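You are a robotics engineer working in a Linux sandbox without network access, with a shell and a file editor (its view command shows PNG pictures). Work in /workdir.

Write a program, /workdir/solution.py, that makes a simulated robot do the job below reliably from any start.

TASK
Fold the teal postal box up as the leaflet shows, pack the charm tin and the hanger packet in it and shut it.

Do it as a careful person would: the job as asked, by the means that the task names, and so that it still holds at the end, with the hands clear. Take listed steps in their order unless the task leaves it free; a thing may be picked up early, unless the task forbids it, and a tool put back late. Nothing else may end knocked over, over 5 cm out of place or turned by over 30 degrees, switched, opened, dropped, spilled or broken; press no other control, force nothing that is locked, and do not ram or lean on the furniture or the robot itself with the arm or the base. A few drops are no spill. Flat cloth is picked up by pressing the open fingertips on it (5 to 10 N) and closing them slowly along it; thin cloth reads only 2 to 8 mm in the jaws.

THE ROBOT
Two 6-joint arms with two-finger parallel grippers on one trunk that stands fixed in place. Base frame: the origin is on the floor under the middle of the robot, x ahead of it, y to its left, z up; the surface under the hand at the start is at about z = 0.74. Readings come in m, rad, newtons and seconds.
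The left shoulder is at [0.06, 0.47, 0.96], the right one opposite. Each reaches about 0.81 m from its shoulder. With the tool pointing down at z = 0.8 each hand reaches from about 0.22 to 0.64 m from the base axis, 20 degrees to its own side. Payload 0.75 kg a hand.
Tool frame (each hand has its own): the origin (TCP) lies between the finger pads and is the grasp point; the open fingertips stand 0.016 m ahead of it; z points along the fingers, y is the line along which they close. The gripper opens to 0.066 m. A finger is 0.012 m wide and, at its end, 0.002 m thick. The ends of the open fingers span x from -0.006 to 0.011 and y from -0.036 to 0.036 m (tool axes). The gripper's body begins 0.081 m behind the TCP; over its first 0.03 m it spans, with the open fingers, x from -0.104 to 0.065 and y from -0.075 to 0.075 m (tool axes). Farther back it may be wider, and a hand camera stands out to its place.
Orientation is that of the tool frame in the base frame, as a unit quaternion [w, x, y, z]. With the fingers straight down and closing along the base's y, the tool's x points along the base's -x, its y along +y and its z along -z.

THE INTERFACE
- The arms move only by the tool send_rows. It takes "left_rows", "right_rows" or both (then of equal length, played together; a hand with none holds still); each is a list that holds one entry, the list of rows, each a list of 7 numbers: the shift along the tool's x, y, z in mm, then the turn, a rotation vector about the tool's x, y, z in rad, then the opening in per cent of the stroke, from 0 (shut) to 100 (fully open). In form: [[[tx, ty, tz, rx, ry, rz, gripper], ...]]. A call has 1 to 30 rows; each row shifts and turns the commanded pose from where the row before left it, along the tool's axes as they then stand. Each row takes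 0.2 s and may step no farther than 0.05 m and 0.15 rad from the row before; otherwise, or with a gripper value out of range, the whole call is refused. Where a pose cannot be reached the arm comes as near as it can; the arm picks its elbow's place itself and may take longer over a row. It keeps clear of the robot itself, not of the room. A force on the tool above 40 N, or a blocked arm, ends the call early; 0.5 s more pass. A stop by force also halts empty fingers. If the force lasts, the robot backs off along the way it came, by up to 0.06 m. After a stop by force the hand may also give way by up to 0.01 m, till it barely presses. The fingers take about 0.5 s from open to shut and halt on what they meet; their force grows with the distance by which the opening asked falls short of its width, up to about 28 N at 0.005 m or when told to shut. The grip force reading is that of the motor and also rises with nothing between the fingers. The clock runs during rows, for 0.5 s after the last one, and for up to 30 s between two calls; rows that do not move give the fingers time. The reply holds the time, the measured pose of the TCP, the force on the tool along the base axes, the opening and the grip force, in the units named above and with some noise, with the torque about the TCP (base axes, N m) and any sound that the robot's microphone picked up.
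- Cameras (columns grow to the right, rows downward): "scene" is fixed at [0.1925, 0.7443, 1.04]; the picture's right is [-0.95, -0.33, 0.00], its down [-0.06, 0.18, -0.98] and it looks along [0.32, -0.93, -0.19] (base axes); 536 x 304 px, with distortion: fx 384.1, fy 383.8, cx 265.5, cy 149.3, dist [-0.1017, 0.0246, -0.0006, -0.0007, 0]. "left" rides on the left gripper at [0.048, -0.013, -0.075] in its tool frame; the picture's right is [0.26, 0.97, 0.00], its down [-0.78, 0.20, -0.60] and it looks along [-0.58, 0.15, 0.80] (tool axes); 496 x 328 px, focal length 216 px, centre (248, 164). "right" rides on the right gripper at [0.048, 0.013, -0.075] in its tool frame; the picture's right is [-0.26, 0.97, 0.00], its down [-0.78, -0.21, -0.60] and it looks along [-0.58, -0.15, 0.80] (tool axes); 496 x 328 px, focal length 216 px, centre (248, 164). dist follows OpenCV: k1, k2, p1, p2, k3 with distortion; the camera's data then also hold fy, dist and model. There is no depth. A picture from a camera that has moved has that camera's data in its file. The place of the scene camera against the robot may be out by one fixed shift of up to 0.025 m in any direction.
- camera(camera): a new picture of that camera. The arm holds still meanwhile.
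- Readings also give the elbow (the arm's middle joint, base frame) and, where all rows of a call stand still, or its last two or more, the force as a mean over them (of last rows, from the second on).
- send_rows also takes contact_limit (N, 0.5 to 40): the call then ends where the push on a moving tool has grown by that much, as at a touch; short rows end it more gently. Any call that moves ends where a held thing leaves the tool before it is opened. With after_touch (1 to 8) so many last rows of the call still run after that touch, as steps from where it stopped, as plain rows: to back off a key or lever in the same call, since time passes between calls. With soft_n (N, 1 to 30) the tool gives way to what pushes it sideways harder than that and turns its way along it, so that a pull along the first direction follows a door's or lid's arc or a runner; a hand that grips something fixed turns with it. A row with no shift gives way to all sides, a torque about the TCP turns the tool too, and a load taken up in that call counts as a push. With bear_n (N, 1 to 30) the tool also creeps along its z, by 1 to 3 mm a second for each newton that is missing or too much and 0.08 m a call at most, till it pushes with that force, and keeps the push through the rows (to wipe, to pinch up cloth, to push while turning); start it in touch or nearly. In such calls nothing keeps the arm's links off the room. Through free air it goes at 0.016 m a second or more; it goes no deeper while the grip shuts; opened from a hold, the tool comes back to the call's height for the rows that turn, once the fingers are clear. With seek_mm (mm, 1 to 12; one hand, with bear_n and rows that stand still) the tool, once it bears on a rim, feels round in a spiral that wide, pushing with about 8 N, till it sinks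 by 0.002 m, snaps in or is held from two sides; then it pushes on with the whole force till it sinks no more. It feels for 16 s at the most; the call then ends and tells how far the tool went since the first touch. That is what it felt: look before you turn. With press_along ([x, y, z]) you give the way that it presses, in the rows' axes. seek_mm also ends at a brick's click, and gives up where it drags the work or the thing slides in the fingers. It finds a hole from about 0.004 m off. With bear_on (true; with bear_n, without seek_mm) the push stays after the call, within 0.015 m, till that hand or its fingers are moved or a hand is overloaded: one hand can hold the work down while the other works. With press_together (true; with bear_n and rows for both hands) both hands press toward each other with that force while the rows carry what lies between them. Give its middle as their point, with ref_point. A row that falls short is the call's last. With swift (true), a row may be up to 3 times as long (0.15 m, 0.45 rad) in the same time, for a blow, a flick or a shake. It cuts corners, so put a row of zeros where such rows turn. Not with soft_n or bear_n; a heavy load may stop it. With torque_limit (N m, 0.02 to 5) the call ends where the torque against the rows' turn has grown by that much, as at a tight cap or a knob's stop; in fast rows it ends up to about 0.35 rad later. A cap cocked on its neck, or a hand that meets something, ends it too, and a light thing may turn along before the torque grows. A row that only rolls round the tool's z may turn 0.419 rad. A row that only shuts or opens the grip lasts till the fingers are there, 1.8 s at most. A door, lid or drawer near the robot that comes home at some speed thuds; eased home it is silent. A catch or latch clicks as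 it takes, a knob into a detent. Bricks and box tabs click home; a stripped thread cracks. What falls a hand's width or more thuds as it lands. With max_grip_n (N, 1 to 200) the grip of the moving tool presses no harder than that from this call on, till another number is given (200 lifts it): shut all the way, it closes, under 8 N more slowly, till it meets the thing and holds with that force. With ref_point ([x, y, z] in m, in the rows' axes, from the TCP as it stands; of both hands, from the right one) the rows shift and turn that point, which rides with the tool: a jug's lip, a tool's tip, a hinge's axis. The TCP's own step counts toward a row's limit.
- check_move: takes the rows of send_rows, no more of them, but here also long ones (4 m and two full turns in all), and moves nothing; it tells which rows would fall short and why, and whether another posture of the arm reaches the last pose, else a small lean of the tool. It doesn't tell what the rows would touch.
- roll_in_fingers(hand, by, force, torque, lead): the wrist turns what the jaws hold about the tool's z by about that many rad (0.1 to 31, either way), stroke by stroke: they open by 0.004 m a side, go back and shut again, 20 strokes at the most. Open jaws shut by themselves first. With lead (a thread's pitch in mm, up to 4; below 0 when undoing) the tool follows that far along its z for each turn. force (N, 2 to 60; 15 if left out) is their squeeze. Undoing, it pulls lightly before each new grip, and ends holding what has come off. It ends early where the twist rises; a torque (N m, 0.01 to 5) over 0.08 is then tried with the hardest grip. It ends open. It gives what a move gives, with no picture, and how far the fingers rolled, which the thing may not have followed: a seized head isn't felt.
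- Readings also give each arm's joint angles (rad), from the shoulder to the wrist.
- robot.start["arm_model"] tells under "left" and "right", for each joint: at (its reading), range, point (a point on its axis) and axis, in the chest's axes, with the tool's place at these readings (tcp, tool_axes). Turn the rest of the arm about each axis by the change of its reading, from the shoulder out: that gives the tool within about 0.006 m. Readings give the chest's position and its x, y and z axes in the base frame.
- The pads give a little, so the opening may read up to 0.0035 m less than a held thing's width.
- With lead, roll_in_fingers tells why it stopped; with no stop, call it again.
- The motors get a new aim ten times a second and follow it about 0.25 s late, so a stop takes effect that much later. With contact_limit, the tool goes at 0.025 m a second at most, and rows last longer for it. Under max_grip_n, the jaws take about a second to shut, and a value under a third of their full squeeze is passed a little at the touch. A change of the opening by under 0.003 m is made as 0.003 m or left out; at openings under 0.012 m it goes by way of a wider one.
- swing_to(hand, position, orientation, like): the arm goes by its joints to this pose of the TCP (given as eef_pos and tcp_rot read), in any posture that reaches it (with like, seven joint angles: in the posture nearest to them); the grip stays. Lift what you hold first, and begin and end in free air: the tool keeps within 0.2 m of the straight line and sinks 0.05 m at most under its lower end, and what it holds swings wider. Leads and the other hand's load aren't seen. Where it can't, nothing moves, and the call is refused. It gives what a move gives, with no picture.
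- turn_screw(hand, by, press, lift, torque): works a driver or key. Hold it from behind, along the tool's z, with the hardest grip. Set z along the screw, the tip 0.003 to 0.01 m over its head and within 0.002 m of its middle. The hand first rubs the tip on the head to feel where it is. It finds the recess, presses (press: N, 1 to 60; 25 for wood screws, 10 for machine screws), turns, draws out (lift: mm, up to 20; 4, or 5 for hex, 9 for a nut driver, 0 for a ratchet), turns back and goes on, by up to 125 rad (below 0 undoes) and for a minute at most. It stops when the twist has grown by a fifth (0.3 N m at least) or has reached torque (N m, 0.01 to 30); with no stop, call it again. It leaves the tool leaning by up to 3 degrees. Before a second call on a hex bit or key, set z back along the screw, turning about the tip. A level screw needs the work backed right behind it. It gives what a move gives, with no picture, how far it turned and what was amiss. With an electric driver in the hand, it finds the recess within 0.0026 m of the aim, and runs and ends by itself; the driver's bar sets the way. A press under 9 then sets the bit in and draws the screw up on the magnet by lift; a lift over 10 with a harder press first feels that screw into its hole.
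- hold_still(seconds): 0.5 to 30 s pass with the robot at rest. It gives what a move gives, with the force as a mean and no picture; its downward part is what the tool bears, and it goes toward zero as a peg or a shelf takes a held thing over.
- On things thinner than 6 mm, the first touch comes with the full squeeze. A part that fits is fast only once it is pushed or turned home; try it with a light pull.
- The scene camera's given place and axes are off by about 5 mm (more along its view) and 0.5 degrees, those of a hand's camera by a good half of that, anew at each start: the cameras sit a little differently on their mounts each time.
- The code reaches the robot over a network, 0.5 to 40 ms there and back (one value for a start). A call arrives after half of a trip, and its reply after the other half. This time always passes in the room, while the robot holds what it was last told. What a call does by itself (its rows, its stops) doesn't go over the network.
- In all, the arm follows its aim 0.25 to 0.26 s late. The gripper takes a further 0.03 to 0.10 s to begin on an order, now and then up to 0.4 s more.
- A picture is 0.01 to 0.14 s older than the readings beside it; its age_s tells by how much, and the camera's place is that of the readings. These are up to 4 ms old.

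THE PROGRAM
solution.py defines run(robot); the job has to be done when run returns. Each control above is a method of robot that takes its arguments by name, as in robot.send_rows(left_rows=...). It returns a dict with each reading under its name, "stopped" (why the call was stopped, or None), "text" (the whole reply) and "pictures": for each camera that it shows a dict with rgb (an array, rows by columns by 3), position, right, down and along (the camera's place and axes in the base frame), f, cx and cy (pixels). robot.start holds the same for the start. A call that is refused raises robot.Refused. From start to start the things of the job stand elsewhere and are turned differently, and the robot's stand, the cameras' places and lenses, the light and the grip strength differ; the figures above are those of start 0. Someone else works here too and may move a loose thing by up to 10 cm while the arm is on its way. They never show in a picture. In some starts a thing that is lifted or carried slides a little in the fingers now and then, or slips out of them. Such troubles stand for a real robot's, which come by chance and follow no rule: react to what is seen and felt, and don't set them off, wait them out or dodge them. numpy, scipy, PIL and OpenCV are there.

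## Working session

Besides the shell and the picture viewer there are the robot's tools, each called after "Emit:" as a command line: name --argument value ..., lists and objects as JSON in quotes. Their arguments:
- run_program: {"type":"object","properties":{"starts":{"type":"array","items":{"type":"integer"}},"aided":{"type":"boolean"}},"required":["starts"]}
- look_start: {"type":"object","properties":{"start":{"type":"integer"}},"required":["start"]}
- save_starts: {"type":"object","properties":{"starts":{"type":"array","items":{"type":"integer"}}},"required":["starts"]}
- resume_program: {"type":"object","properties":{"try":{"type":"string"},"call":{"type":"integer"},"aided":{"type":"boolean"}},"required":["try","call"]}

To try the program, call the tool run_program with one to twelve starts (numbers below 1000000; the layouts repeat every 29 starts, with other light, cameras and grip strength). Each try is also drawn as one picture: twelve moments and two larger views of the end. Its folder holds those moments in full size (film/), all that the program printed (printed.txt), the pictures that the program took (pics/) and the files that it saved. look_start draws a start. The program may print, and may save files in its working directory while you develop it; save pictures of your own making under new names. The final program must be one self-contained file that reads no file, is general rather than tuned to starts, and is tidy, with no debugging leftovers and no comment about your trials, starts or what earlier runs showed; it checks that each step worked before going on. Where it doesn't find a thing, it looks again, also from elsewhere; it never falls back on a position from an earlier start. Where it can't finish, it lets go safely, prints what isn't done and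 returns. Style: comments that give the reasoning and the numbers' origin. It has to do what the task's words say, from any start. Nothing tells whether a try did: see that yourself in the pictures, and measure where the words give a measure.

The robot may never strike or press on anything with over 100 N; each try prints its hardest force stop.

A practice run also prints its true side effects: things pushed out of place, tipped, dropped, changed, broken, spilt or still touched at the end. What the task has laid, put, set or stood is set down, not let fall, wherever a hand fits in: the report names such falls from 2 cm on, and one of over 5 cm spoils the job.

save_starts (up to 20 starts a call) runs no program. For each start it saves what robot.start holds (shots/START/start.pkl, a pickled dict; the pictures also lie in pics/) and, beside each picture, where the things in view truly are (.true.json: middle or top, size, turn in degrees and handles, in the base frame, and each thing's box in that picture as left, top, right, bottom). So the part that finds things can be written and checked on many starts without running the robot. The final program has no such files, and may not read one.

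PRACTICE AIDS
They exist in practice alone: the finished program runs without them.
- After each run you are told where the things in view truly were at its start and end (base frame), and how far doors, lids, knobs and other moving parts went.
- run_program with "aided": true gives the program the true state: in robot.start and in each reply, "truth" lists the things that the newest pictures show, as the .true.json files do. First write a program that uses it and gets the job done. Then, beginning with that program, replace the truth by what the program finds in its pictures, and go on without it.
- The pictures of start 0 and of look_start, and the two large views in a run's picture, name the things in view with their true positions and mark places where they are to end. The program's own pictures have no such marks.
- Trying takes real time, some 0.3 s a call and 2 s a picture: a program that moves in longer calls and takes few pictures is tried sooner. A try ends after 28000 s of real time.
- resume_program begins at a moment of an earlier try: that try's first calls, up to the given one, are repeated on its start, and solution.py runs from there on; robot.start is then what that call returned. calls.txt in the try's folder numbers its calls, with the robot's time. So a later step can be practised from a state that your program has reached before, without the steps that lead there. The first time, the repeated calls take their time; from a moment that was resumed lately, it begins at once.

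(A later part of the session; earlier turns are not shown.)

Emit:
run_program --starts '[60,65,66,69,70,73,74,75]' --aided true

```text
start 60: the program ran to its end; ended at 1237 s after 776 calls; force stops 0; side effects: none; picture: runs/113_start60/film.png
truly, at the start (base frame, m): teal postal box middle [0.399, 0.024, 0.741], turned -123.0 degrees; charm tin middle [0.493, 0.212, 0.748], turned -138.0 degrees; teal postal box inside top [0.4, 0.023, 0.743], turned -123.0 degrees; hanger packet middle [0.531, -0.323, 0.748], turned 20.0 degrees; teal postal box right lid wing middle [0.472, -0.128, 0.741], turned to 0.0 degrees (shut 90.0, open 0.0); teal postal box right back ear middle [0.407, -0.097, 0.741], turned to 0.0 degrees (shut 90.0, open 0.0); teal postal box right side middle [0.346, -0.057, 0.741], turned to 0.0 degrees (shut 90.0, open 0.0); teal postal box wall top middle [0.318, 0.077, 0.741], turned to -0.0 degrees (shut 90.0, open 0.0); teal postal box inner wall middle [0.299, 0.089, 0.741], turned to 0.0 degrees (shut 90.0, open 0.0); teal postal box front wall middle [0.337, 0.064, 0.741], turned to -0.0 degrees (shut 90.0, open 0.0); teal postal box left front ear middle [0.389, 0.145, 0.741], turned to -0.0 degrees (shut 90.0, open 0.0); teal postal box lid middle [0.518, -0.055, 0.741], turned to -0.0 degrees (shut 90.0, open 0.0); teal postal box back wall middle [0.46, -0.017, 0.741], turned to -0.0 degrees (shut 90.0, open 0.0); teal postal box lid flap middle [0.571, -0.09, 0.741], turned to 0.0 degrees (shut 90.0, open 0.0); teal postal box left side middle [0.451, 0.104, 0.741], turned to 0.0 degrees (shut 90.0, open 0.0); teal postal box right front ear middle [0.283, -0.015, 0.741], turned to -0.0 degrees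 (shut 90.0, open 0.0)
truly, at the end (base frame, m): teal postal box inside top [0.389, 0.075, 0.743], turned -179.0 degrees; teal postal box wall top middle [0.388, 0.128, 0.781], turned to 81.8 degrees (shut 90.0, open 0.0); teal postal box front wall middle [0.388, 0.131, 0.761], turned to 89.3 degrees (shut 90.0, open 0.0); teal postal box back wall middle [0.39, 0.021, 0.761], turned to 86.9 degrees (shut 90.0, open 0.0); teal postal box inner wall middle [0.388, 0.124, 0.762], turned to 97.1 degrees (shut 90.0, open 0.0); teal postal box lid flap middle [0.388, 0.119, 0.764], turned to 85.2 degrees (shut 90.0, open 0.0); teal postal box lid middle [0.389, 0.07, 0.78], turned to 94.1 degrees (shut 90.0, open 0.0); teal postal box right side middle [0.313, 0.076, 0.761], turned to 90.9 degrees (shut 90.0, open 0.0); teal postal box left side middle [0.465, 0.078, 0.761], turned to 90.5 degrees (shut 90.0, open 0.0); box leaflet middle [0.791, 0.046, 0.873], turned -92.0 degrees
truly, parts that move: teal postal box right lid wing turns from 90 (shut) to 0 (open) degrees: 0 at the start, 0 to 168.6 on the way, 100.1 at the end; teal postal box right back ear turns from 90 (shut) to 0 (open) degrees: 0 at the start, -75.5 to 152.4 on the way, 89.3 at the end; teal postal box right side turns from 90 (shut) to 0 (open) degrees: 0 at the start, 0 to 159.5 on the way, 90.9 at the end; teal postal box wall top turns from 90 (shut) to 0 (open) degrees: -0 at the start, -0 to 94.8 on the way, 81.8 at the end; teal postal box inner wall turns from 90 (shut) to 0 (open) degrees: 0 at the start, 0 to 108.4 on the way, 97.1 at the end; teal postal box front wall turns from 90 (shut) to 0 (open) degrees: -0 at the start, -0 to 90.9 on the way, 89.3 at the end; teal postal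 box left front ear turns from 90 (shut) to 0 (open) degrees: -0 at the start, -67.1 to 149.4 on the way, 89.5 at the end; teal postal box lid turns from 90 (shut) to 0 (open) degrees: -0 at the start, -0 to 94.1 on the way, 94.1 at the end
packing: the hanger packet has been moved
DONE

start 65: the program ran to its end; ended at 1195 s after 753 calls; force stops 0; side effects: none; picture: runs/113_start65/film.png
truly, at the start (base frame, m): teal postal box middle [0.367, -0.003, 0.741], turned -138.0 degrees; charm tin middle [0.548, 0.265, 0.748], turned 93.0 degrees; teal postal box inside top [0.368, -0.004, 0.743], turned -138.0 degrees; hanger packet middle [0.375, -0.245, 0.748], turned 167.0 degrees; teal postal box right side middle [0.296, -0.067, 0.741], turned to 0.0 degrees (shut 90.0, open 0.0); teal postal box right front ear middle [0.246, -0.012, 0.741], turned to -0.0 degrees (shut 90.0, open 0.0); teal postal box right back ear middle [0.345, -0.121, 0.741], turned to 0.0 degrees (shut 90.0, open 0.0); teal postal box front wall middle [0.317, 0.052, 0.741], turned to -0.0 degrees (shut 90.0, open 0.0); teal postal box back wall middle [0.416, -0.058, 0.741], turned to -0.0 degrees (shut 90.0, open 0.0); teal postal box right lid wing middle [0.4, -0.168, 0.741], turned to 0.0 degrees (shut 90.0, open 0.0); teal postal box wall top middle [0.302, 0.069, 0.741], turned to -0.0 degrees (shut 90.0, open 0.0); teal postal box inner wall middle [0.287, 0.085, 0.741], turned to 0.0 degrees (shut 90.0, open 0.0); teal postal box lid middle [0.462, -0.108, 0.741], turned to -0.0 degrees (shut 90.0, open 0.0); teal postal box left side middle [0.438, 0.062, 0.741], turned to 0.0 degrees (shut 90.0, open 0.0); teal postal box left front ear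 middle [0.388, 0.117, 0.741], turned to -0.0 degrees (shut 90.0, open 0.0); teal postal box left back ear middle [0.487, 0.007, 0.741], turned to 0.0 degrees (shut 90.0, open 0.0)
truly, at the end (base frame, m): teal postal box inside top [0.388, 0.072, 0.743], turned -179.0 degrees; teal postal box wall top middle [0.387, 0.125, 0.781], turned to 82.4 degrees (shut 90.0, open 0.0); teal postal box front wall middle [0.387, 0.128, 0.761], turned to 89.3 degrees (shut 90.0, open 0.0); teal postal box lid flap middle [0.387, 0.116, 0.765], turned to 85.8 degrees (shut 90.0, open 0.0); teal postal box inner wall middle [0.387, 0.121, 0.762], turned to 96.4 degrees (shut 90.0, open 0.0); teal postal box back wall middle [0.389, 0.018, 0.761], turned to 86.8 degrees (shut 90.0, open 0.0); teal postal box lid middle [0.388, 0.066, 0.78], turned to 93.5 degrees (shut 90.0, open 0.0); teal postal box right side middle [0.312, 0.073, 0.761], turned to 91.1 degrees (shut 90.0, open 0.0); teal postal box left side middle [0.464, 0.074, 0.761], turned to 90.5 degrees (shut 90.0, open 0.0); box leaflet middle [0.732, -0.099, 0.873], turned -85.0 degrees
truly, parts that move: teal postal box right side turns from 90 (shut) to 0 (open) degrees: 0 at the start, 0 to 159 on the way, 91.1 at the end; teal postal box right front ear turns from 90 (shut) to 0 (open) degrees: -0 at the start, -74.1 to 153.5 on the way, 89.5 at the end; teal postal box right back ear turns from 90 (shut) to 0 (open) degrees: 0 at the start, -74 to 154.8 on the way, 89.3 at the end; teal postal box front wall turns from 90 (shut) to 0 (open) degrees: -0 at the start, -0 to 90.8 on the way, 89.3 at the end; teal postal box back wall turns from 90 (shut) to 0 (open) degrees: -0 at the start, -2.2 to 90.7 on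 the way, 86.8 at the end; teal postal box right lid wing turns from 90 (shut) to 0 (open) degrees: 0 at the start, 0 to 167.1 on the way, 99.2 at the end; teal postal box wall top turns from 90 (shut) to 0 (open) degrees: -0 at the start, -0 to 95 on the way, 82.4 at the end; teal postal box inner wall turns from 90 (shut) to 0 (open) degrees: 0 at the start, 0 to 108.7 on the way, 96.4 at the end
DONE

start 66: the program ran to its end; ended at 1208 s after 773 calls; force stops 0; side effects: none; picture: runs/113_start66/film.png
truly, at the start (base frame, m): teal postal box middle [0.397, -0.062, 0.741], turned -96.0 degrees; charm tin middle [0.468, 0.205, 0.748], turned -25.0 degrees; teal postal box inside top [0.399, -0.063, 0.743], turned -96.0 degrees; hanger packet middle [0.335, -0.319, 0.748], turned 126.0 degrees; teal postal box left front ear middle [0.333, 0.041, 0.741], turned to -0.0 degrees (shut 90.0, open 0.0); teal postal box left side middle [0.408, 0.033, 0.741], turned to 0.0 degrees (shut 90.0, open 0.0); teal postal box front wall middle [0.324, -0.054, 0.741], turned to -0.0 degrees (shut 90.0, open 0.0); teal postal box wall top middle [0.301, -0.052, 0.741], turned to -0.0 degrees (shut 90.0, open 0.0); teal postal box left back ear middle [0.48, 0.025, 0.741], turned to 0.0 degrees (shut 90.0, open 0.0); teal postal box inner wall middle [0.279, -0.049, 0.741], turned to 0.0 degrees (shut 90.0, open 0.0); teal postal box right side middle [0.387, -0.158, 0.741], turned to 0.0 degrees (shut 90.0, open 0.0); teal postal box right front ear middle [0.313, -0.15, 0.741], turned to -0.0 degrees (shut 90.0, open 0.0); teal postal box right back ear middle [0.46, -0.166, 0.741], turned to 0.0 degrees (shut 90.0, open 0.0); teal postal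 box back wall middle [0.471, -0.07, 0.741], turned to -0.0 degrees (shut 90.0, open 0.0); teal postal box left lid wing middle [0.55, 0.007, 0.741], turned to 0.0 degrees (shut 90.0, open 0.0); teal postal box right lid wing middle [0.532, -0.164, 0.741], turned to 0.0 degrees (shut 90.0, open 0.0)
truly, at the end (base frame, m): teal postal box inside top [0.398, 0.072, 0.743], turned 179.0 degrees; teal postal box wall top middle [0.399, 0.125, 0.781], turned to 85.0 degrees (shut 90.0, open 0.0); teal postal box front wall middle [0.399, 0.128, 0.761], turned to 89.2 degrees (shut 90.0, open 0.0); teal postal box inner wall middle [0.399, 0.121, 0.762], turned to 94.0 degrees (shut 90.0, open 0.0); teal postal box back wall middle [0.397, 0.019, 0.761], turned to 87.1 degrees (shut 90.0, open 0.0); teal postal box lid middle [0.398, 0.067, 0.778], turned to 96.3 degrees (shut 90.0, open 0.0); teal postal box right side middle [0.322, 0.076, 0.761], turned to 90.3 degrees (shut 90.0, open 0.0); teal postal box left side middle [0.475, 0.072, 0.761], turned to 90.3 degrees (shut 90.0, open 0.0); box leaflet middle [0.74, 0.059, 0.873], turned -88.0 degrees
truly, parts that move: teal postal box left front ear turns from 90 (shut) to 0 (open) degrees: -0 at the start, -69 to 152 on the way, 89.5 at the end; teal postal box left side turns from 90 (shut) to 0 (open) degrees: 0 at the start, -0.1 to 158.6 on the way, 90.3 at the end; teal postal box front wall turns from 90 (shut) to 0 (open) degrees: -0 at the start, -0 to 90.9 on the way, 89.2 at the end; teal postal box wall top turns from 90 (shut) to 0 (open) degrees: -0 at the start, -0 to 94.3 on the way, 85 at the end; teal postal box left back ear turns from 90 (shut) to 0 (open) degrees: 0 at the start, -72.8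 to 152.4 on the way, 89.3 at the end; teal postal box inner wall turns from 90 (shut) to 0 (open) degrees: 0 at the start, 0 to 108.7 on the way, 94 at the end; teal postal box right side turns from 90 (shut) to 0 (open) degrees: 0 at the start, 0 to 159.4 on the way, 90.3 at the end; teal postal box right front ear turns from 90 (shut) to 0 (open) degrees: -0 at the start, -75.3 to 152.9 on the way, 89.5 at the end
moving the charm tin aside: the charm tin isn't in the fingers
DONE

start 69: the program ran to its end; ended at 1246 s after 820 calls; force stops 0; side effects: none; picture: runs/113_start69/film.png
truly, at the start (base frame, m): teal postal box middle [0.301, -0.08, 0.741], turned -98.0 degrees; charm tin middle [0.389, 0.099, 0.748], turned 91.0 degrees; teal postal box inside top [0.302, -0.08, 0.743], turned -98.0 degrees; hanger packet middle [0.353, -0.281, 0.748], turned -157.0 degrees; teal postal box right back ear middle [0.359, -0.185, 0.741], turned to 0.0 degrees (shut 90.0, open 0.0); teal postal box right lid wing middle [0.431, -0.186, 0.741], turned to 0.0 degrees (shut 90.0, open 0.0); teal postal box left side middle [0.315, 0.015, 0.741], turned to 0.0 degrees (shut 90.0, open 0.0); teal postal box left front ear middle [0.24, 0.026, 0.741], turned to -0.0 degrees (shut 90.0, open 0.0); teal postal box right side middle [0.287, -0.175, 0.741], turned to 0.0 degrees (shut 90.0, open 0.0); teal postal box front wall middle [0.228, -0.069, 0.741], turned to -0.0 degrees (shut 90.0, open 0.0); teal postal box left back ear middle [0.387, 0.004, 0.741], turned to 0.0 degrees (shut 90.0, open 0.0); teal postal box wall top middle [0.205, -0.066, 0.741], turned to -0.0 degrees (shut 90.0, open 0.0); teal postal box inner wall middle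 [0.183, -0.063, 0.741], turned to 0.0 degrees (shut 90.0, open 0.0); teal postal box back wall middle [0.374, -0.09, 0.741], turned to -0.0 degrees (shut 90.0, open 0.0); teal postal box lid middle [0.441, -0.1, 0.741], turned to -0.0 degrees (shut 90.0, open 0.0); teal postal box right front ear middle [0.213, -0.164, 0.741], turned to -0.0 degrees (shut 90.0, open 0.0)
truly, at the end (base frame, m): teal postal box inside top [0.392, 0.076, 0.743], turned 180.0 degrees; teal postal box wall top middle [0.392, 0.129, 0.781], turned to 81.1 degrees (shut 90.0, open 0.0); teal postal box front wall middle [0.392, 0.132, 0.761], turned to 89.3 degrees (shut 90.0, open 0.0); teal postal box inner wall middle [0.392, 0.125, 0.762], turned to 97.7 degrees (shut 90.0, open 0.0); teal postal box lid flap middle [0.392, 0.121, 0.763], turned to 84.8 degrees (shut 90.0, open 0.0); teal postal box back wall middle [0.392, 0.023, 0.761], turned to 86.9 degrees (shut 90.0, open 0.0); teal postal box lid middle [0.392, 0.071, 0.779], turned to 94.6 degrees (shut 90.0, open 0.0); teal postal box right side middle [0.316, 0.078, 0.761], turned to 90.2 degrees (shut 90.0, open 0.0); teal postal box left side middle [0.468, 0.078, 0.761], turned to 90.2 degrees (shut 90.0, open 0.0); box leaflet middle [0.687, -0.151, 0.873], turned -92.0 degrees
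truly, parts that move: teal postal box right back ear turns from 90 (shut) to 0 (open) degrees: 0 at the start, -71.4 to 153.5 on the way, 89.3 at the end; teal postal box right lid wing turns from 90 (shut) to 0 (open) degrees: 0 at the start, 0 to 167.2 on the way, 99.1 at the end; teal postal box left side turns from 90 (shut) to 0 (open) degrees: 0 at the start, 0 to 158.6 on the way, 90.2 at the end; teal postal box left front ear turns from 90 (shut) to 0 (open) degrees: -0 at the start, -68.4 to 151.6 on the way, 89.5 at the end; teal postal box right side turns from 90 (shut) to 0 (open) degrees: 0 at the start, 0 to 158.1 on the way, 90.2 at the end; teal postal box front wall turns from 90 (shut) to 0 (open) degrees: -0 at the start, -0 to 91.1 on the way, 89.3 at the end; teal postal box left back ear turns from 90 (shut) to 0 (open) degrees: 0 at the start, -72.6 to 150.2 on the way, 89.3 at the end; teal postal box wall top turns from 90 (shut) to 0 (open) degrees: -0 at the start, -0 to 95 on the way, 81.1 at the end
DONE

start 70: the program ran to its end; ended at 1249 s after 817 calls; force stops 0; side effects: none; picture: runs/113_start70/film.png
truly, at the start (base frame, m): teal postal box middle [0.295, -0.073, 0.741], turned -119.0 degrees; charm tin middle [0.439, 0.164, 0.748], turned -153.0 degrees; teal postal box inside top [0.296, -0.074, 0.743], turned -119.0 degrees; hanger packet middle [0.275, -0.245, 0.748], turned -7.0 degrees; teal postal box right lid wing middle [0.379, -0.219, 0.741], turned to 0.0 degrees (shut 90.0, open 0.0); teal postal box right back ear middle [0.312, -0.192, 0.741], turned to 0.0 degrees (shut 90.0, open 0.0); teal postal box lid middle [0.419, -0.143, 0.741], turned to -0.0 degrees (shut 90.0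, open 0.0); teal postal box back wall middle [0.359, -0.109, 0.741], turned to -0.0 degrees (shut 90.0, open 0.0); teal postal box lid flap middle [0.475, -0.174, 0.741], turned to 0.0 degrees (shut 90.0, open 0.0); teal postal box right side middle [0.248, -0.157, 0.741], turned to 0.0 degrees (shut 90.0, open 0.0); teal postal box left lid wing middle [0.463, -0.069, 0.741], turned to 0.0 degrees (shut 90.0, open 0.0); teal postal box left back ear middle [0.405, -0.025, 0.741], turned to 0.0 degrees (shut 90.0, open 0.0); teal postal box right front ear middle [0.183, -0.12, 0.741], turned to -0.0 degrees (shut 90.0, open 0.0); teal postal box front wall middle [0.23, -0.037, 0.741], turned to -0.0 degrees (shut 90.0, open 0.0); teal postal box left side middle [0.342, 0.011, 0.741], turned to 0.0 degrees (shut 90.0, open 0.0); teal postal box wall top middle [0.21, -0.026, 0.741], turned to -0.0 degrees (shut 90.0, open 0.0)
truly, at the end (base frame, m): teal postal box inside top [0.396, 0.069, 0.743], turned 179.0 degrees; teal postal box wall top middle [0.397, 0.121, 0.781], turned to 85.0 degrees (shut 90.0, open 0.0); teal postal box front wall middle [0.397, 0.125, 0.761], turned to 89.2 degrees (shut 90.0, open 0.0); teal postal box inner wall middle [0.397, 0.118, 0.762], turned to 93.9 degrees (shut 90.0, open 0.0); teal postal box back wall middle [0.395, 0.015, 0.761], turned to 87.1 degrees (shut 90.0, open 0.0); teal postal box lid middle [0.396, 0.063, 0.777], turned to 96.7 degrees (shut 90.0, open 0.0); teal postal box right side middle [0.319, 0.072, 0.761], turned to 90.2 degrees (shut 90.0, open 0.0); teal postal box left side middle [0.472, 0.069, 0.761], turned to 90.1 degrees (shut 90.0, open 0.0); box leaflet middle [0.665, -0.143, 0.873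], turned -91.0 degrees
truly, parts that move: teal postal box right lid wing turns from 90 (shut) to 0 (open) degrees: 0 at the start, 0 to 167.4 on the way, 99.5 at the end; teal postal box right back ear turns from 90 (shut) to 0 (open) degrees: 0 at the start, -74.5 to 152.5 on the way, 89.3 at the end; teal postal box lid turns from 90 (shut) to 0 (open) degrees: -0 at the start, -0 to 96.7 on the way, 96.7 at the end; teal postal box back wall turns from 90 (shut) to 0 (open) degrees: -0 at the start, -2 to 90.7 on the way, 87.1 at the end; teal postal box lid flap turns from 90 (shut) to 0 (open) degrees: 0 at the start, 0 to 114.2 on the way, 82.6 at the end; teal postal box right side turns from 90 (shut) to 0 (open) degrees: 0 at the start, 0 to 159.2 on the way, 90.2 at the end; teal postal box left lid wing turns from 90 (shut) to 0 (open) degrees: 0 at the start, 0 to 172 on the way, 101.9 at the end; teal postal box left back ear turns from 90 (shut) to 0 (open) degrees: 0 at the start, -71.1 to 150.7 on the way, 89.3 at the end
DONE

start 73: the program ran to its end; ended at 1257 s after 798 calls; force stops 1, the hardest at 40 N; side effects: none; picture: runs/113_start73/film.png
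truly, at the start (base frame, m): teal postal box middle [0.308, -0.113, 0.741], turned -113.0 degrees; charm tin middle [0.33, 0.079, 0.748], turned 55.0 degrees; teal postal box inside top [0.31, -0.113, 0.743], turned -113.0 degrees; hanger packet middle [0.485, -0.359, 0.748], turned 139.0 degrees; teal postal box right lid wing middle [0.409, -0.248, 0.741], turned to 0.0 degrees (shut 90.0, open 0.0); teal postal box right back ear middle [0.339, -0.229, 0.741], turned to 0.0 degrees (shut 90.0, open 0.0); teal postal box lid flap middle [0.499, -0.192, 0.741], turned to 0.0 degrees (shut 90.0, open 0.0); teal postal box lid middle [0.44, -0.168, 0.741], turned to -0.0 degrees (shut 90.0, open 0.0); teal postal box left front ear middle [0.276, 0.005, 0.741], turned to -0.0 degrees (shut 90.0, open 0.0); teal postal box left side middle [0.345, -0.024, 0.741], turned to 0.0 degrees (shut 90.0, open 0.0); teal postal box front wall middle [0.24, -0.084, 0.741], turned to -0.0 degrees (shut 90.0, open 0.0); teal postal box wall top middle [0.219, -0.075, 0.741], turned to -0.0 degrees (shut 90.0, open 0.0); box leaflet middle [0.677, -0.159, 0.873], turned -89.0 degrees; teal postal box inner wall middle [0.198, -0.067, 0.741], turned to 0.0 degrees (shut 90.0, open 0.0); teal postal box back wall middle [0.376, -0.141, 0.741], turned to -0.0 degrees (shut 90.0, open 0.0); teal postal box right side middle [0.271, -0.201, 0.741], turned to 0.0 degrees (shut 90.0, open 0.0)
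truly, at the end (base frame, m): teal postal box inside top [0.374, 0.07, 0.743], turned -177.0 degrees; teal postal box wall top middle [0.372, 0.123, 0.78], turned to 93.8 degrees (shut 90.0, open 0.0); teal postal box front wall middle [0.372, 0.126, 0.761], turned to 89.2 degrees (shut 90.0, open 0.0); teal postal box inner wall middle [0.372, 0.119, 0.761], turned to 85.2 degrees (shut 90.0, open 0.0); teal postal box back wall middle [0.377, 0.017, 0.761], turned to 87.0 degrees (shut 90.0, open 0.0); teal postal box lid flap middle [0.372, 0.114, 0.762], turned to 84.4 degrees (shut 90.0, open 0.0); teal postal box lid middle [0.374, 0.065, 0.779], turned to 95.0 degrees (shut 90.0, open 0.0); teal postal box right lid wing middle [0.305, 0.063, 0.765], turned to 99.1 degrees (shut 90.0, open 0.0); teal postal box right side middle [0.298, 0.068, 0.761], turned to 90.1 degrees (shut 90.0, open 0.0); teal postal box left side middle [0.451, 0.075, 0.761], turned to 90.1 degrees (shut 90.0, open 0.0); box leaflet middle [0.677, -0.159, 0.873], turned -89.0 degrees
truly, parts that move: teal postal box right lid wing turns from 90 (shut) to 0 (open) degrees: 0 at the start, 0 to 166.9 on the way, 99.1 at the end; teal postal box right back ear turns from 90 (shut) to 0 (open) degrees: 0 at the start, -76.5 to 152 on the way, 89.3 at the end; teal postal box lid flap turns from 90 (shut) to 0 (open) degrees: 0 at the start, 0 to 118.8 on the way, 84.4 at the end; teal postal box lid turns from 90 (shut) to 0 (open) degrees: -0 at the start, -0 to 95 on the way, 95 at the end; teal postal box left front ear turns from 90 (shut) to 0 (open) degrees: -0 at the start, -68.7 to 150.3 on the way, 89.5 at the end; teal postal box left side turns from 90 (shut) to 0 (open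) degrees: 0 at the start, -0.3 to 158.6 on the way, 90.1 at the end; teal postal box front wall turns from 90 (shut) to 0 (open) degrees: -0 at the start, -0 to 90.8 on the way, 89.2 at the end; teal postal box wall top turns from 90 (shut) to 0 (open) degrees: -0 at the start, -0.1 to 95 on the way, 93.8 at the end
sliding the box into reach: stopped in row 6 (left hand): the force on the tool passed its limit at 40 N (the readings are from after the stop); the commanded pose is now the measured one
DONE

start 74: the program ran to its end; ended at 1168 s after 725 calls; force stops 0; side effects: none; picture: runs/113_start74/film.png
truly, at the start (base frame, m): teal postal box middle [0.429, -0.033, 0.741], turned -19.0 degrees; charm tin middle [0.423, 0.239, 0.748], turned 85.0 degrees; teal postal box inside top [0.429, -0.031, 0.743], turned -19.0 degrees; hanger packet middle [0.356, -0.368, 0.748], turned 169.0 degrees; teal postal box inner wall middle [0.39, -0.146, 0.741], turned to 0.0 degrees (shut 90.0, open 0.0); teal postal box wall top middle [0.397, -0.124, 0.741], turned to -0.0 degrees (shut 90.0, open 0.0); teal postal box right front ear middle [0.495, -0.135, 0.741], turned to -0.0 degrees (shut 90.0, open 0.0); teal postal box front wall middle [0.405, -0.103, 0.741], turned to -0.0 degrees (shut 90.0, open 0.0); teal postal box left back ear middle [0.362, 0.067, 0.741], turned to 0.0 degrees (shut 90.0, open 0.0); teal postal box left lid wing middle [0.395, 0.132, 0.741], turned to 0.0 degrees (shut 90.0, open 0.0); teal postal box left side middle [0.338, -0.002, 0.741], turned to 0.0 degrees (shut 90.0, open 0.0); teal postal box left front ear middle [0.314, -0.073, 0.741], turned to -0.0 degrees (shut 90.0, open 0.0); teal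 postal box back wall middle [0.453, 0.037, 0.741], turned to -0.0 degrees (shut 90.0, open 0.0); teal postal box lid middle [0.475, 0.102, 0.741], turned to -0.0 degrees (shut 90.0, open 0.0); teal postal box right side middle [0.52, -0.064, 0.741], turned to 0.0 degrees (shut 90.0, open 0.0); teal postal box lid flap middle [0.496, 0.162, 0.741], turned to 0.0 degrees (shut 90.0, open 0.0)
truly, at the end (base frame, m): teal postal box middle [0.397, -0.072, 0.741], turned 0.0 degrees; teal postal box inside top [0.397, -0.071, 0.743], turned 0.0 degrees; teal postal box wall top middle [0.397, -0.123, 0.781], turned to 80.9 degrees (shut 90.0, open 0.0); teal postal box front wall middle [0.397, -0.127, 0.761], turned to 89.3 degrees (shut 90.0, open 0.0); teal postal box lid flap middle [0.397, -0.115, 0.765], turned to 85.9 degrees (shut 90.0, open 0.0); teal postal box inner wall middle [0.397, -0.12, 0.762], turned to 97.9 degrees (shut 90.0, open 0.0); teal postal box back wall middle [0.397, -0.017, 0.761], turned to 86.8 degrees (shut 90.0, open 0.0); teal postal box lid middle [0.397, -0.065, 0.78], turned to 93.4 degrees (shut 90.0, open 0.0); teal postal box right side middle [0.473, -0.072, 0.761], turned to 90.1 degrees (shut 90.0, open 0.0); teal postal box left side middle [0.32, -0.072, 0.761], turned to 90.1 degrees (shut 90.0, open 0.0); box leaflet middle [0.758, -0.089, 0.873], turned -101.0 degrees; glass cabochon middle [0.45, -0.6, 0.758], turned -90.0 degrees; inked core middle [0.53, -0.6, 0.76], turned -90.0 degrees
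truly, parts that move: teal postal box inner wall turns from 90 (shut) to 0 (open) degrees: 0 at the start, 0 to 109.1 on the way, 97.9 at the end; teal postal box wall top turns from 90 (shut) to 0 (open) degrees: -0 at the start, -0 to 97.5 on the way, 80.9 at the end; teal postal box right front ear turns from 90 (shut) to 0 (open) degrees: -0 at the start, -68.1 to 149.7 on the way, 89.5 at the end; teal postal box front wall turns from 90 (shut) to 0 (open) degrees: -0 at the start, -0 to 90.7 on the way, 89.3 at the end; teal postal box left back ear turns from 90 (shut) to 0 (open) degrees: 0 at the start, -73.3 to 154.5 on the way, 89.3 at the end; teal postal box left lid wing turns from 90 (shut) to 0 (open) degrees: 0 at the start, 0 to 168.6 on the way, 99.6 at the end; teal postal box left side turns from 90 (shut) to 0 (open) degrees: 0 at the start, 0 to 158.8 on the way, 90.1 at the end; teal postal box left front ear turns from 90 (shut) to 0 (open) degrees: -0 at the start, -73.4 to 152.8 on the way, 89.5 at the end
DONE

start 75: the program ran to its end; ended at 1388 s after 928 calls; force stops 0; side effects: none; picture: runs/113_start75/film.png
truly, at the start (base frame, m): teal postal box middle [0.396, 0.042, 0.741], turned -56.0 degrees; charm tin middle [0.362, 0.281, 0.748], turned 11.0 degrees; teal postal box inside top [0.397, 0.043, 0.743], turned -56.0 degrees; hanger packet middle [0.551, -0.26, 0.748], turned -166.0 degrees; teal postal box right front ear middle [0.387, -0.079, 0.741], turned to -0.0 degrees (shut 90.0, open 0.0); teal postal box inner wall middle [0.297, -0.024, 0.741], turned to 0.0 degrees (shut 90.0, open 0.0); teal postal box wall top middle [0.315, -0.011, 0.741], turned to -0.0 degrees (shut 90.0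, open 0.0); teal postal box front wall middle [0.334, 0.001, 0.741], turned to -0.0 degrees (shut 90.0, open 0.0); teal postal box right side middle [0.449, -0.038, 0.741], turned to 0.0 degrees (shut 90.0, open 0.0); teal postal box left side middle [0.343, 0.122, 0.741], turned to 0.0 degrees (shut 90.0, open 0.0); teal postal box left front ear middle [0.281, 0.081, 0.741], turned to -0.0 degrees (shut 90.0, open 0.0); teal postal box left back ear middle [0.404, 0.162, 0.741], turned to 0.0 degrees (shut 90.0, open 0.0); teal postal box right back ear middle [0.51, 0.003, 0.741], turned to 0.0 degrees (shut 90.0, open 0.0); teal postal box back wall middle [0.457, 0.083, 0.741], turned to -0.0 degrees (shut 90.0, open 0.0); teal postal box left lid wing middle [0.469, 0.194, 0.741], turned to 0.0 degrees (shut 90.0, open 0.0); teal postal box lid middle [0.515, 0.121, 0.741], turned to -0.0 degrees (shut 90.0, open 0.0)
truly, at the end (base frame, m): teal postal box middle [0.392, -0.061, 0.741], turned -1.0 degrees; teal postal box inside top [0.392, -0.059, 0.743], turned -1.0 degrees; teal postal box wall top middle [0.391, -0.112, 0.78], turned to 94.9 degrees (shut 90.0, open 0.0); teal postal box front wall middle [0.391, -0.115, 0.761], turned to 89.3 degrees (shut 90.0, open 0.0); teal postal box lid flap middle [0.391, -0.104, 0.765], turned to 85.8 degrees (shut 90.0, open 0.0); teal postal box inner wall middle [0.391, -0.108, 0.761], turned to 84.1 degrees (shut 90.0, open 0.0); teal postal box back wall middle [0.393, -0.006, 0.761], turned to 86.8 degrees (shut 90.0, open 0.0); teal postal box lid middle [0.392, -0.054, 0.78], turned to 93.4 degrees (shut 90.0, open 0.0); teal postal box right side middle [0.468, -0.062, 0.761], turned to 90.2 degrees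 (shut 90.0, open 0.0); teal postal box left side middle [0.315, -0.06, 0.761], turned to 90.3 degrees (shut 90.0, open 0.0); glass cabochon middle [0.45, -0.5, 0.758], turned -90.0 degrees; inked core middle [0.53, -0.5, 0.76], turned -90.0 degrees; sample charm middle [0.604, -0.5, 0.754], turned -90.0 degrees; left layer board middle [0.525, -0.535, 0.749], turned -90.0 degrees; brass bezel middle [0.46, -0.57, 0.752], turned -90.0 degrees; picture disc middle [0.53, -0.57, 0.758], turned -90.0 degrees
truly, parts that move: teal postal box right front ear turns from 90 (shut) to 0 (open) degrees: -0 at the start, -66.7 to 150.7 on the way, 89.5 at the end; teal postal box inner wall turns from 90 (shut) to 0 (open) degrees: 0 at the start, 0 to 107.1 on the way, 84.1 at the end; teal postal box wall top turns from 90 (shut) to 0 (open) degrees: -0 at the start, -0.1 to 97.5 on the way, 94.9 at the end; teal postal box front wall turns from 90 (shut) to 0 (open) degrees: -0 at the start, -0 to 90.8 on the way, 89.3 at the end; teal postal box right side turns from 90 (shut) to 0 (open) degrees: 0 at the start, 0 to 158.4 on the way, 90.2 at the end; teal postal box left side turns from 90 (shut) to 0 (open) degrees: 0 at the start, 0 to 159 on the way, 90.3 at the end; teal postal box left front ear turns from 90 (shut) to 0 (open) degrees: -0 at the start, -74.4 to 152.7 on the way, 89.5 at the end; teal postal box left back ear turns from 90 (shut) to 0 (open) degrees: 0 at the start, -74.3 to 153.5 on the way, 89.3 at the end
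moving the charm tin aside: a finger has come down on the charm tin
folding a wing: a panel doesn't give way
shutting the lid: a panel doesn't give way
DONE
```

```bash
cd /workdir; for s in 60 66 73 75; do echo "#### $s"; grep -B7 -A4 '^!! [a-z]' runs/113_start$s/log.txt | cut -c1-190 | sed 's/array//g'; done
```

```text
#### 60
== folding the back wall #597
  chose -1 0.027
  chose ((0, 5), 25, 0, 180) 0.009
  inspect #630 (0.387 0.075 -179) back=17 lid=28  | m0.82 [0.7 0.2] -0.1 wingL~107
== packing #630
  chose (Way(hand='right', span=0.036, lean=-12, heading=(24.000000000000004), turn=(5.9999999999999964), goal=0), (([ 0.3, -0.3,  0.7]), ([0.3, 0.1, 0.7]))) 0.003
  hanger packet #633 0.65 [ 532.5 -319.5] 21 err [1.5 3.5] 20 z0.748
!! packing: the hanger packet has been moved
  hanger packet #639 0.65 [ 523.5 -288. ] 24 err [-7.5 35. ] 20 z0.748
  inspect #639  | m0.82 [ 1.2 -0.1] -0.1 wingL~106
== packing #639
  chose (Way(hand='right', span=0.036, lean=-12, heading=(21.0), turn=(9.0), goal=0), (([ 0.3, -0.3,  0.7]), ([0.3, 0.1, 0.7]))) 0.003
#### 66
  chose (('sideL', (-100, 0, 0)), 25, 'left', -1) 0.020
  charm tin #198 0.75 [460.5 204. ] 0 err [-7.5 -1. ] 155 z0.748
  inspect #198 (0.426 0.002 180)  | m0.90 [-6.3 -0.9] -0.3 
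== moving the charm tin aside #198
  chose (Way(hand='left', span=0.05, lean=0, heading=0, turn=0, goal=0), ()) 0.048
  charm tin #201 0.92 [460.5 205.5] 0 err [-7.5  0.5] 155 z0.748
at     #206 F [  38.6 -205.     5.9] e[-1.  -0.4  0.9] F[ 2  1 -3] 
!! moving the charm tin aside: the charm tin isn't in the fingers
  charm tin #213 0.71 [540.  250.5] 0 err [-6.   2.5] 154 z0.748
  inspect #213  | m0.89 [-6.3 -1.3] -0.3 
  chose (14, 1) 0.019
  chose ((-10, 30), 35, 0, 180) 0.009
#### 73
  charm tin #52 0.93 [334.5  78. ] 0 err [ 4.5 -1. ] 55 z0.748
at     #56 F [186.8 -55.2   4.5] e[ 0.5 -0.8 -0.5] F[0 1 0] 
got 49.0#57 F [186.3 -55.7   3.9] e[ 0.  -1.3 -1.1] F[0 0 1] 
put    #62 F [ 315.5 -114.1    4. ] e[-0.1 -1.   0. ] F[ 0  1 -1] 
  charm tin #66 0.94 [330. 220.] 0 err [ 5. -2.] 55 z0.748
  inspect #71 (0.308 -0.113 -113)  | m0.85 [ 4.7 -1.8] 0.5 
  #93 ['stopped in row 6 (left hand): the force on the tool passed its limit at 40 N (the readings are from after the stop); the commanded pose is now the mea']
!! sliding the box into reach: stopped in row 6 (left hand): the force on the tool passed its limit at 40 N (the readings are from after the stop); the commanded pose is now the measured one
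  second look (0.2889 -0.0132 200.8)  0.88
  inspect #104 (0.284 -0.011 -159)  | m0.91 [ 4.4 -2.2] -0.1 
== sliding the box into reach #104
  inspect #128 (0.335 0.002 -179)  | m0.95 [ 4.9 -1.4] 0.1 
#### 75
  hanger packet #49 0.78 [ 550.5 -261. ] 12 err [-0.5 -1. ] 14 z0.748
middle 0.0 flip 1
== folding the lid #49
== sliding the box into reach #49
== moving the charm tin aside #49
  chose (Way(hand='left', span=0.05, lean=0, heading=0, turn=0, goal=0), ()) 0.032
  charm tin #52 0.92 [360.  280.5] 0 err [-2.  -0.5] 11 z0.748
!! moving the charm tin aside: a finger has come down on the charm tin
  charm tin #62 0.76 [384. 330.] 0 err [-1.  1.] 11 z0.748
  hanger packet #62 0.76 [ 538.5 -222. ] 12 err [-12.5  38. ] 14 z0.748
  inspect #62 (0.396 0.042 -56)  | m0.91 [-1.5  0. ] -0.7 
== moving the charm tin aside #62
--
  chose (('front', (0, -76, 3.3)), 0, 'right', -1) 0.023
  hanger packet #543 0.67 [ 537. -225.] 12 err [-14.  35.] 14 z0.748
  inspect #543 (0.398 -0.059 0)  | m0.90 [-1.3 -0.1] -0.2 
  chose (20, -1) 0.013
  chose (((-5.0), 120), 35, 0, -90) 0.005
under  #551 L [-94.  142.   33.7] e[0.4 0.9 1.2] F[ 2 -4 -5] 
held   #557 L [-98.  140.3  30.7] e[-3.7 -0.8 -1.9] F[0 2 3] F [ -3.3 113.2   3.4] e[ 1.7 -6.8 -2. ] F[  5  11 -33] 
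!! folding a wing: a panel doesn't give way
  second look (0.4094 -0.0728 364.1) front=89 top=80 inner=99 lid=10 sideR=91 fearR=89 bearR=86 wingR=104 sideL=91 fearL=89 bearL=88 wingL=56 0.95
  hanger packet #572 0.65 [ 549.  -256.5] 12 err [-2.   3.5] 14 z0.748
  inspect #572 (0.411 -0.073 4) wingL=53  | m0.94 [-1.9 -0.1] 0.2 
== folding a wing #572
--
root   #798 L [-3.9 49.8 50.9] e[-3.8  1.3  0.8] F[  6 -14 -11] F [  2.  -53.2  38.3] e[2.  2.3 2.3] F[ -2   2 -18] 
half   #818 L [-4.6 -7.  83.6] e[-4.5 -0.4 -0.5] F[ 4 -7 -7] F [  1.7 -53.1  38.3] e[1.7 2.4 2.3] F[ -1   2 -18] 
over   #822 L [-4.5 -6.6 82.7] e[-4.4 -0.  -1.5] F[ 3 -7 -6] F [  0.5 -77.8  54.2] e[ 0.5 -0.6 -0.7] F[-1 -1  1] 
tuck   #823 F [ -1.4 -64.7  47.5] e[-1.4  0.7  0.3] F[ 1  2 -1] L [-5.3 -7.1 83.2] e[-5.2 -0.5 -1. ] F[ 4 -8 -6] 
tuck   #824 F [ -0.7 -52.2  39. ] e[-0.7  0.3 -0.5] F[0 4 1] L [-4.8 -7.1 83.6] e[-4.6 -0.5 -0.5] F[ 4 -9 -6] 
tuck   #825 F [ -0.2 -48.6  19.3] e[-0.2  1.7 -2.1] F[-4 -3  7] L [ -5.  -11.1  71.2] e[-4.8  1.5 -3.2] F[  4 -10  -8] 
tuck   #826 F [  1.5 -49.4  18.6] e[ 1.5  1.4 -2. ] F[-5 -6  8] L [ -3.1 -16.3  71.2] e[-3.  -0.6  3.8] F[  5 -11 -15] 
!! shutting the lid: a panel doesn't give way
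  inspect #841 (0.395 -0.112 -2) top=94 inner=85 back=51 lid=38 bearR=88 bearL=89  | m0.76 [-0.4  0.6] 0.6 top~80 inner~99
== shutting the lid #841
== sliding the box into reach #841
  chose (('sideL', (-100, 0, 0)), 25, 'right', -1) 0.007
```

```bash
cd /workdir && for d in runs/113_*; do echo $d $(grep '^nest' $d/log.txt | grep -o ' F \[[^]]*\] e\[[^]]*\]'); done; awk '/== shutting/{p=1} p' runs/113_start75/log.txt | cut -c1-190
```

```text
runs/113_start60 F [ -0.3 -53.9 39. ] e[-0.3 1.6 3. ]
runs/113_start65 F [ -0.6 -55.1 38. ] e[-0.6 0.4 2. ]
runs/113_start66 F [ -0.2 -54.5 38.9] e[-0.2 1. 2.9]
runs/113_start69 F [ 0.2 -56.1 37. ] e[ 0.2 -0.6 1. ]
runs/113_start70 F [ 0.2 -52.6 38.3] e[0.2 2.9 2.3]
runs/113_start73 F [ 1.2 -53.6 38.3] e[1.2 1.9 2.3]
runs/113_start74 F [ 1.2 -55.2 38.2] e[1.2 0.3 2.2]
runs/113_start75 F [ 2.2 -53.6 38.5] e[2.2 1.9 2.5] F [ 2. -54.4 38. ] e[2. 1.1 2. ]
== shutting the lid #774
  chose -1 0.008
  chose (45, -1) 0.014
nest   #783 L [  0.7 204.7  61.6] e[ 0.8 -0.4 -0.1] F[-1  1  1] F [  2.2 -53.6  38.5] e[2.2 1.9 2.5] F[ -1   2 -18] 
root   #798 L [-3.9 49.8 50.9] e[-3.8  1.3  0.8] F[  6 -14 -11] F [  2.  -53.2  38.3] e[2.  2.3 2.3] F[ -2   2 -18] 
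half   #818 L [-4.6 -7.  83.6] e[-4.5 -0.4 -0.5] F[ 4 -7 -7] F [  1.7 -53.1  38.3] e[1.7 2.4 2.3] F[ -1   2 -18] 
over   #822 L [-4.5 -6.6 82.7] e[-4.4 -0.  -1.5] F[ 3 -7 -6] F [  0.5 -77.8  54.2] e[ 0.5 -0.6 -0.7] F[-1 -1  1] 
tuck   #823 F [ -1.4 -64.7  47.5] e[-1.4  0.7  0.3] F[ 1  2 -1] L [-5.3 -7.1 83.2] e[-5.2 -0.5 -1. ] F[ 4 -8 -6] 
tuck   #824 F [ -0.7 -52.2  39. ] e[-0.7  0.3 -0.5] F[0 4 1] L [-4.8 -7.1 83.6] e[-4.6 -0.5 -0.5] F[ 4 -9 -6] 
tuck   #825 F [ -0.2 -48.6  19.3] e[-0.2  1.7 -2.1] F[-4 -3  7] L [ -5.  -11.1  71.2] e[-4.8  1.5 -3.2] F[  4 -10  -8] 
tuck   #826 F [  1.5 -49.4  18.6] e[ 1.5  1.4 -2. ] F[-5 -6  8] L [ -3.1 -16.3  71.2] e[-3.  -0.6  3.8] F[  5 -11 -15] 
!! shutting the lid: a panel doesn't give way
  inspect #841 (0.395 -0.112 -2) top=94 inner=85 back=51 lid=38 bearR=88 bearL=89  | m0.76 [-0.4  0.6] 0.6 top~80 inner~99
== shutting the lid #841
== sliding the box into reach #841
  chose (('sideL', (-100, 0, 0)), 25, 'right', -1) 0.007
  inspect #856 (0.388 -0.061 0)  | m0.75 [-1.1  0.9] -0.3 top~80 inner~99
  chose -1 0.026
  chose (45, -1) 0.015
nest   #866 L [ -1.8 137.2 106. ] e[-1.5  0.8 -1.9] F[ 1 -1  1] F [  2.  -54.4  38. ] e[2.  1.1 2. ] F[ -1   3 -19] 
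root   #880 L [-2.9 48.9 52.3] e[-2.8  0.3  2.3] F[  5 -13 -11] F [  2.1 -53.8  37.5] e[2.1 1.7 1.5] F[ -2   1 -17] 
half   #900 L [-5.  -6.8 84. ] e[-4.8 -0.2 -0.2] F[ 4 -8 -7] F [  2.1 -53.7  37.5] e[2.1 1.8 1.5] F[ -2   1 -16] 
over   #903 L [-5.  -7.1 83.5] e[-4.8 -0.5 -0.7] F[ 4 -7 -6] F [  0.4 -77.1  54.3] e[ 0.4  0.1 -0.7] F[-1 -1  2] 
tuck   #904 F [  0.2 -63.2  48.2] e[0.2 2.2 1. ] F[-1 -1  1] L [-5.  -7.9 83.4] e[-4.8 -1.3 -0.8] F[ 2 -5 -5] 
tuck   #905 F [  0.7 -51.9  39. ] e[ 0.7  0.6 -0.4] F[-2  2  2] L [-4.5 -8.3 83.6] e[-4.3 -1.7 -0.6] F[ 2 -5 -4] 
tuck   #906 F [  0.7 -47.9  20.3] e[ 0.7  2.4 -1.1] F[-4 -4  7] L [ -5.4 -11.7  71.8] e[-5.2  0.9 -2.6] F[ 4 -9 -8] 
tuck   #907 F [  1.6 -48.8  19.4] e[ 1.6  2.  -1.2] F[-5 -6  7] L [ -4.1 -15.7  70.6] e[-3.9  0.1  3.2] F[  6 -12 -15] 
in     #912 F [  1.7 -49.3  19. ] e[ 1.7  1.5 -1.5] F[-5 -6  7] L [ -6.1 -13.9  48.9] e[-5.9  4.8 -8.9] F[  5  -9 -12] 
out    #914 F [  0.7 -53.5  20.3] e[ 0.7  0.8 -4.9] F[-7 -9 13] L [ -4.7 -15.3  50.9] e[-4.6  3.4 -7. ] F[ 3 -4 -3] 
out    #915 F [ -0.7 -58.4  22.6] e[-0.7  1.  -7.5] F[ -8 -11  17] L [ -5.3 -16.2  51.4] e[-5.1  2.5 -6.5] F[ 3 -4 -3] 
out    #916 F [  2.  -64.9  32.2] e[ 2.   0.7 -3.8] F[-7 -8 11] L [ -2.3 -14.6  51.6] e[-2.2  4.1 -6.3] F[ 2 -4 -3] 
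off    #917 F [  1.6 -93.6  63. ] e[ 1.6  0.9 -3. ] F[-6 -7  9] L [ -2.3 -14.6  51.5] e[-2.2  4.1 -6.4] F[ 2 -4 -3] 
down   #920 L [ -0.  -17.6  41.2] e[ 0.   3.2 -0.4] F[ 4 -7 -8] F [  1.1 -93.9  63.1] e[ 1.1  0.6 -2.9] F[-5 -6  8] 
  inspect #928 (0.392 -0.061 -1) back=87 lid=93 flap=86 bearR=89  | m0.86 [-1.   0.7] 0.2 top~80 inner~99
!! DONE
```

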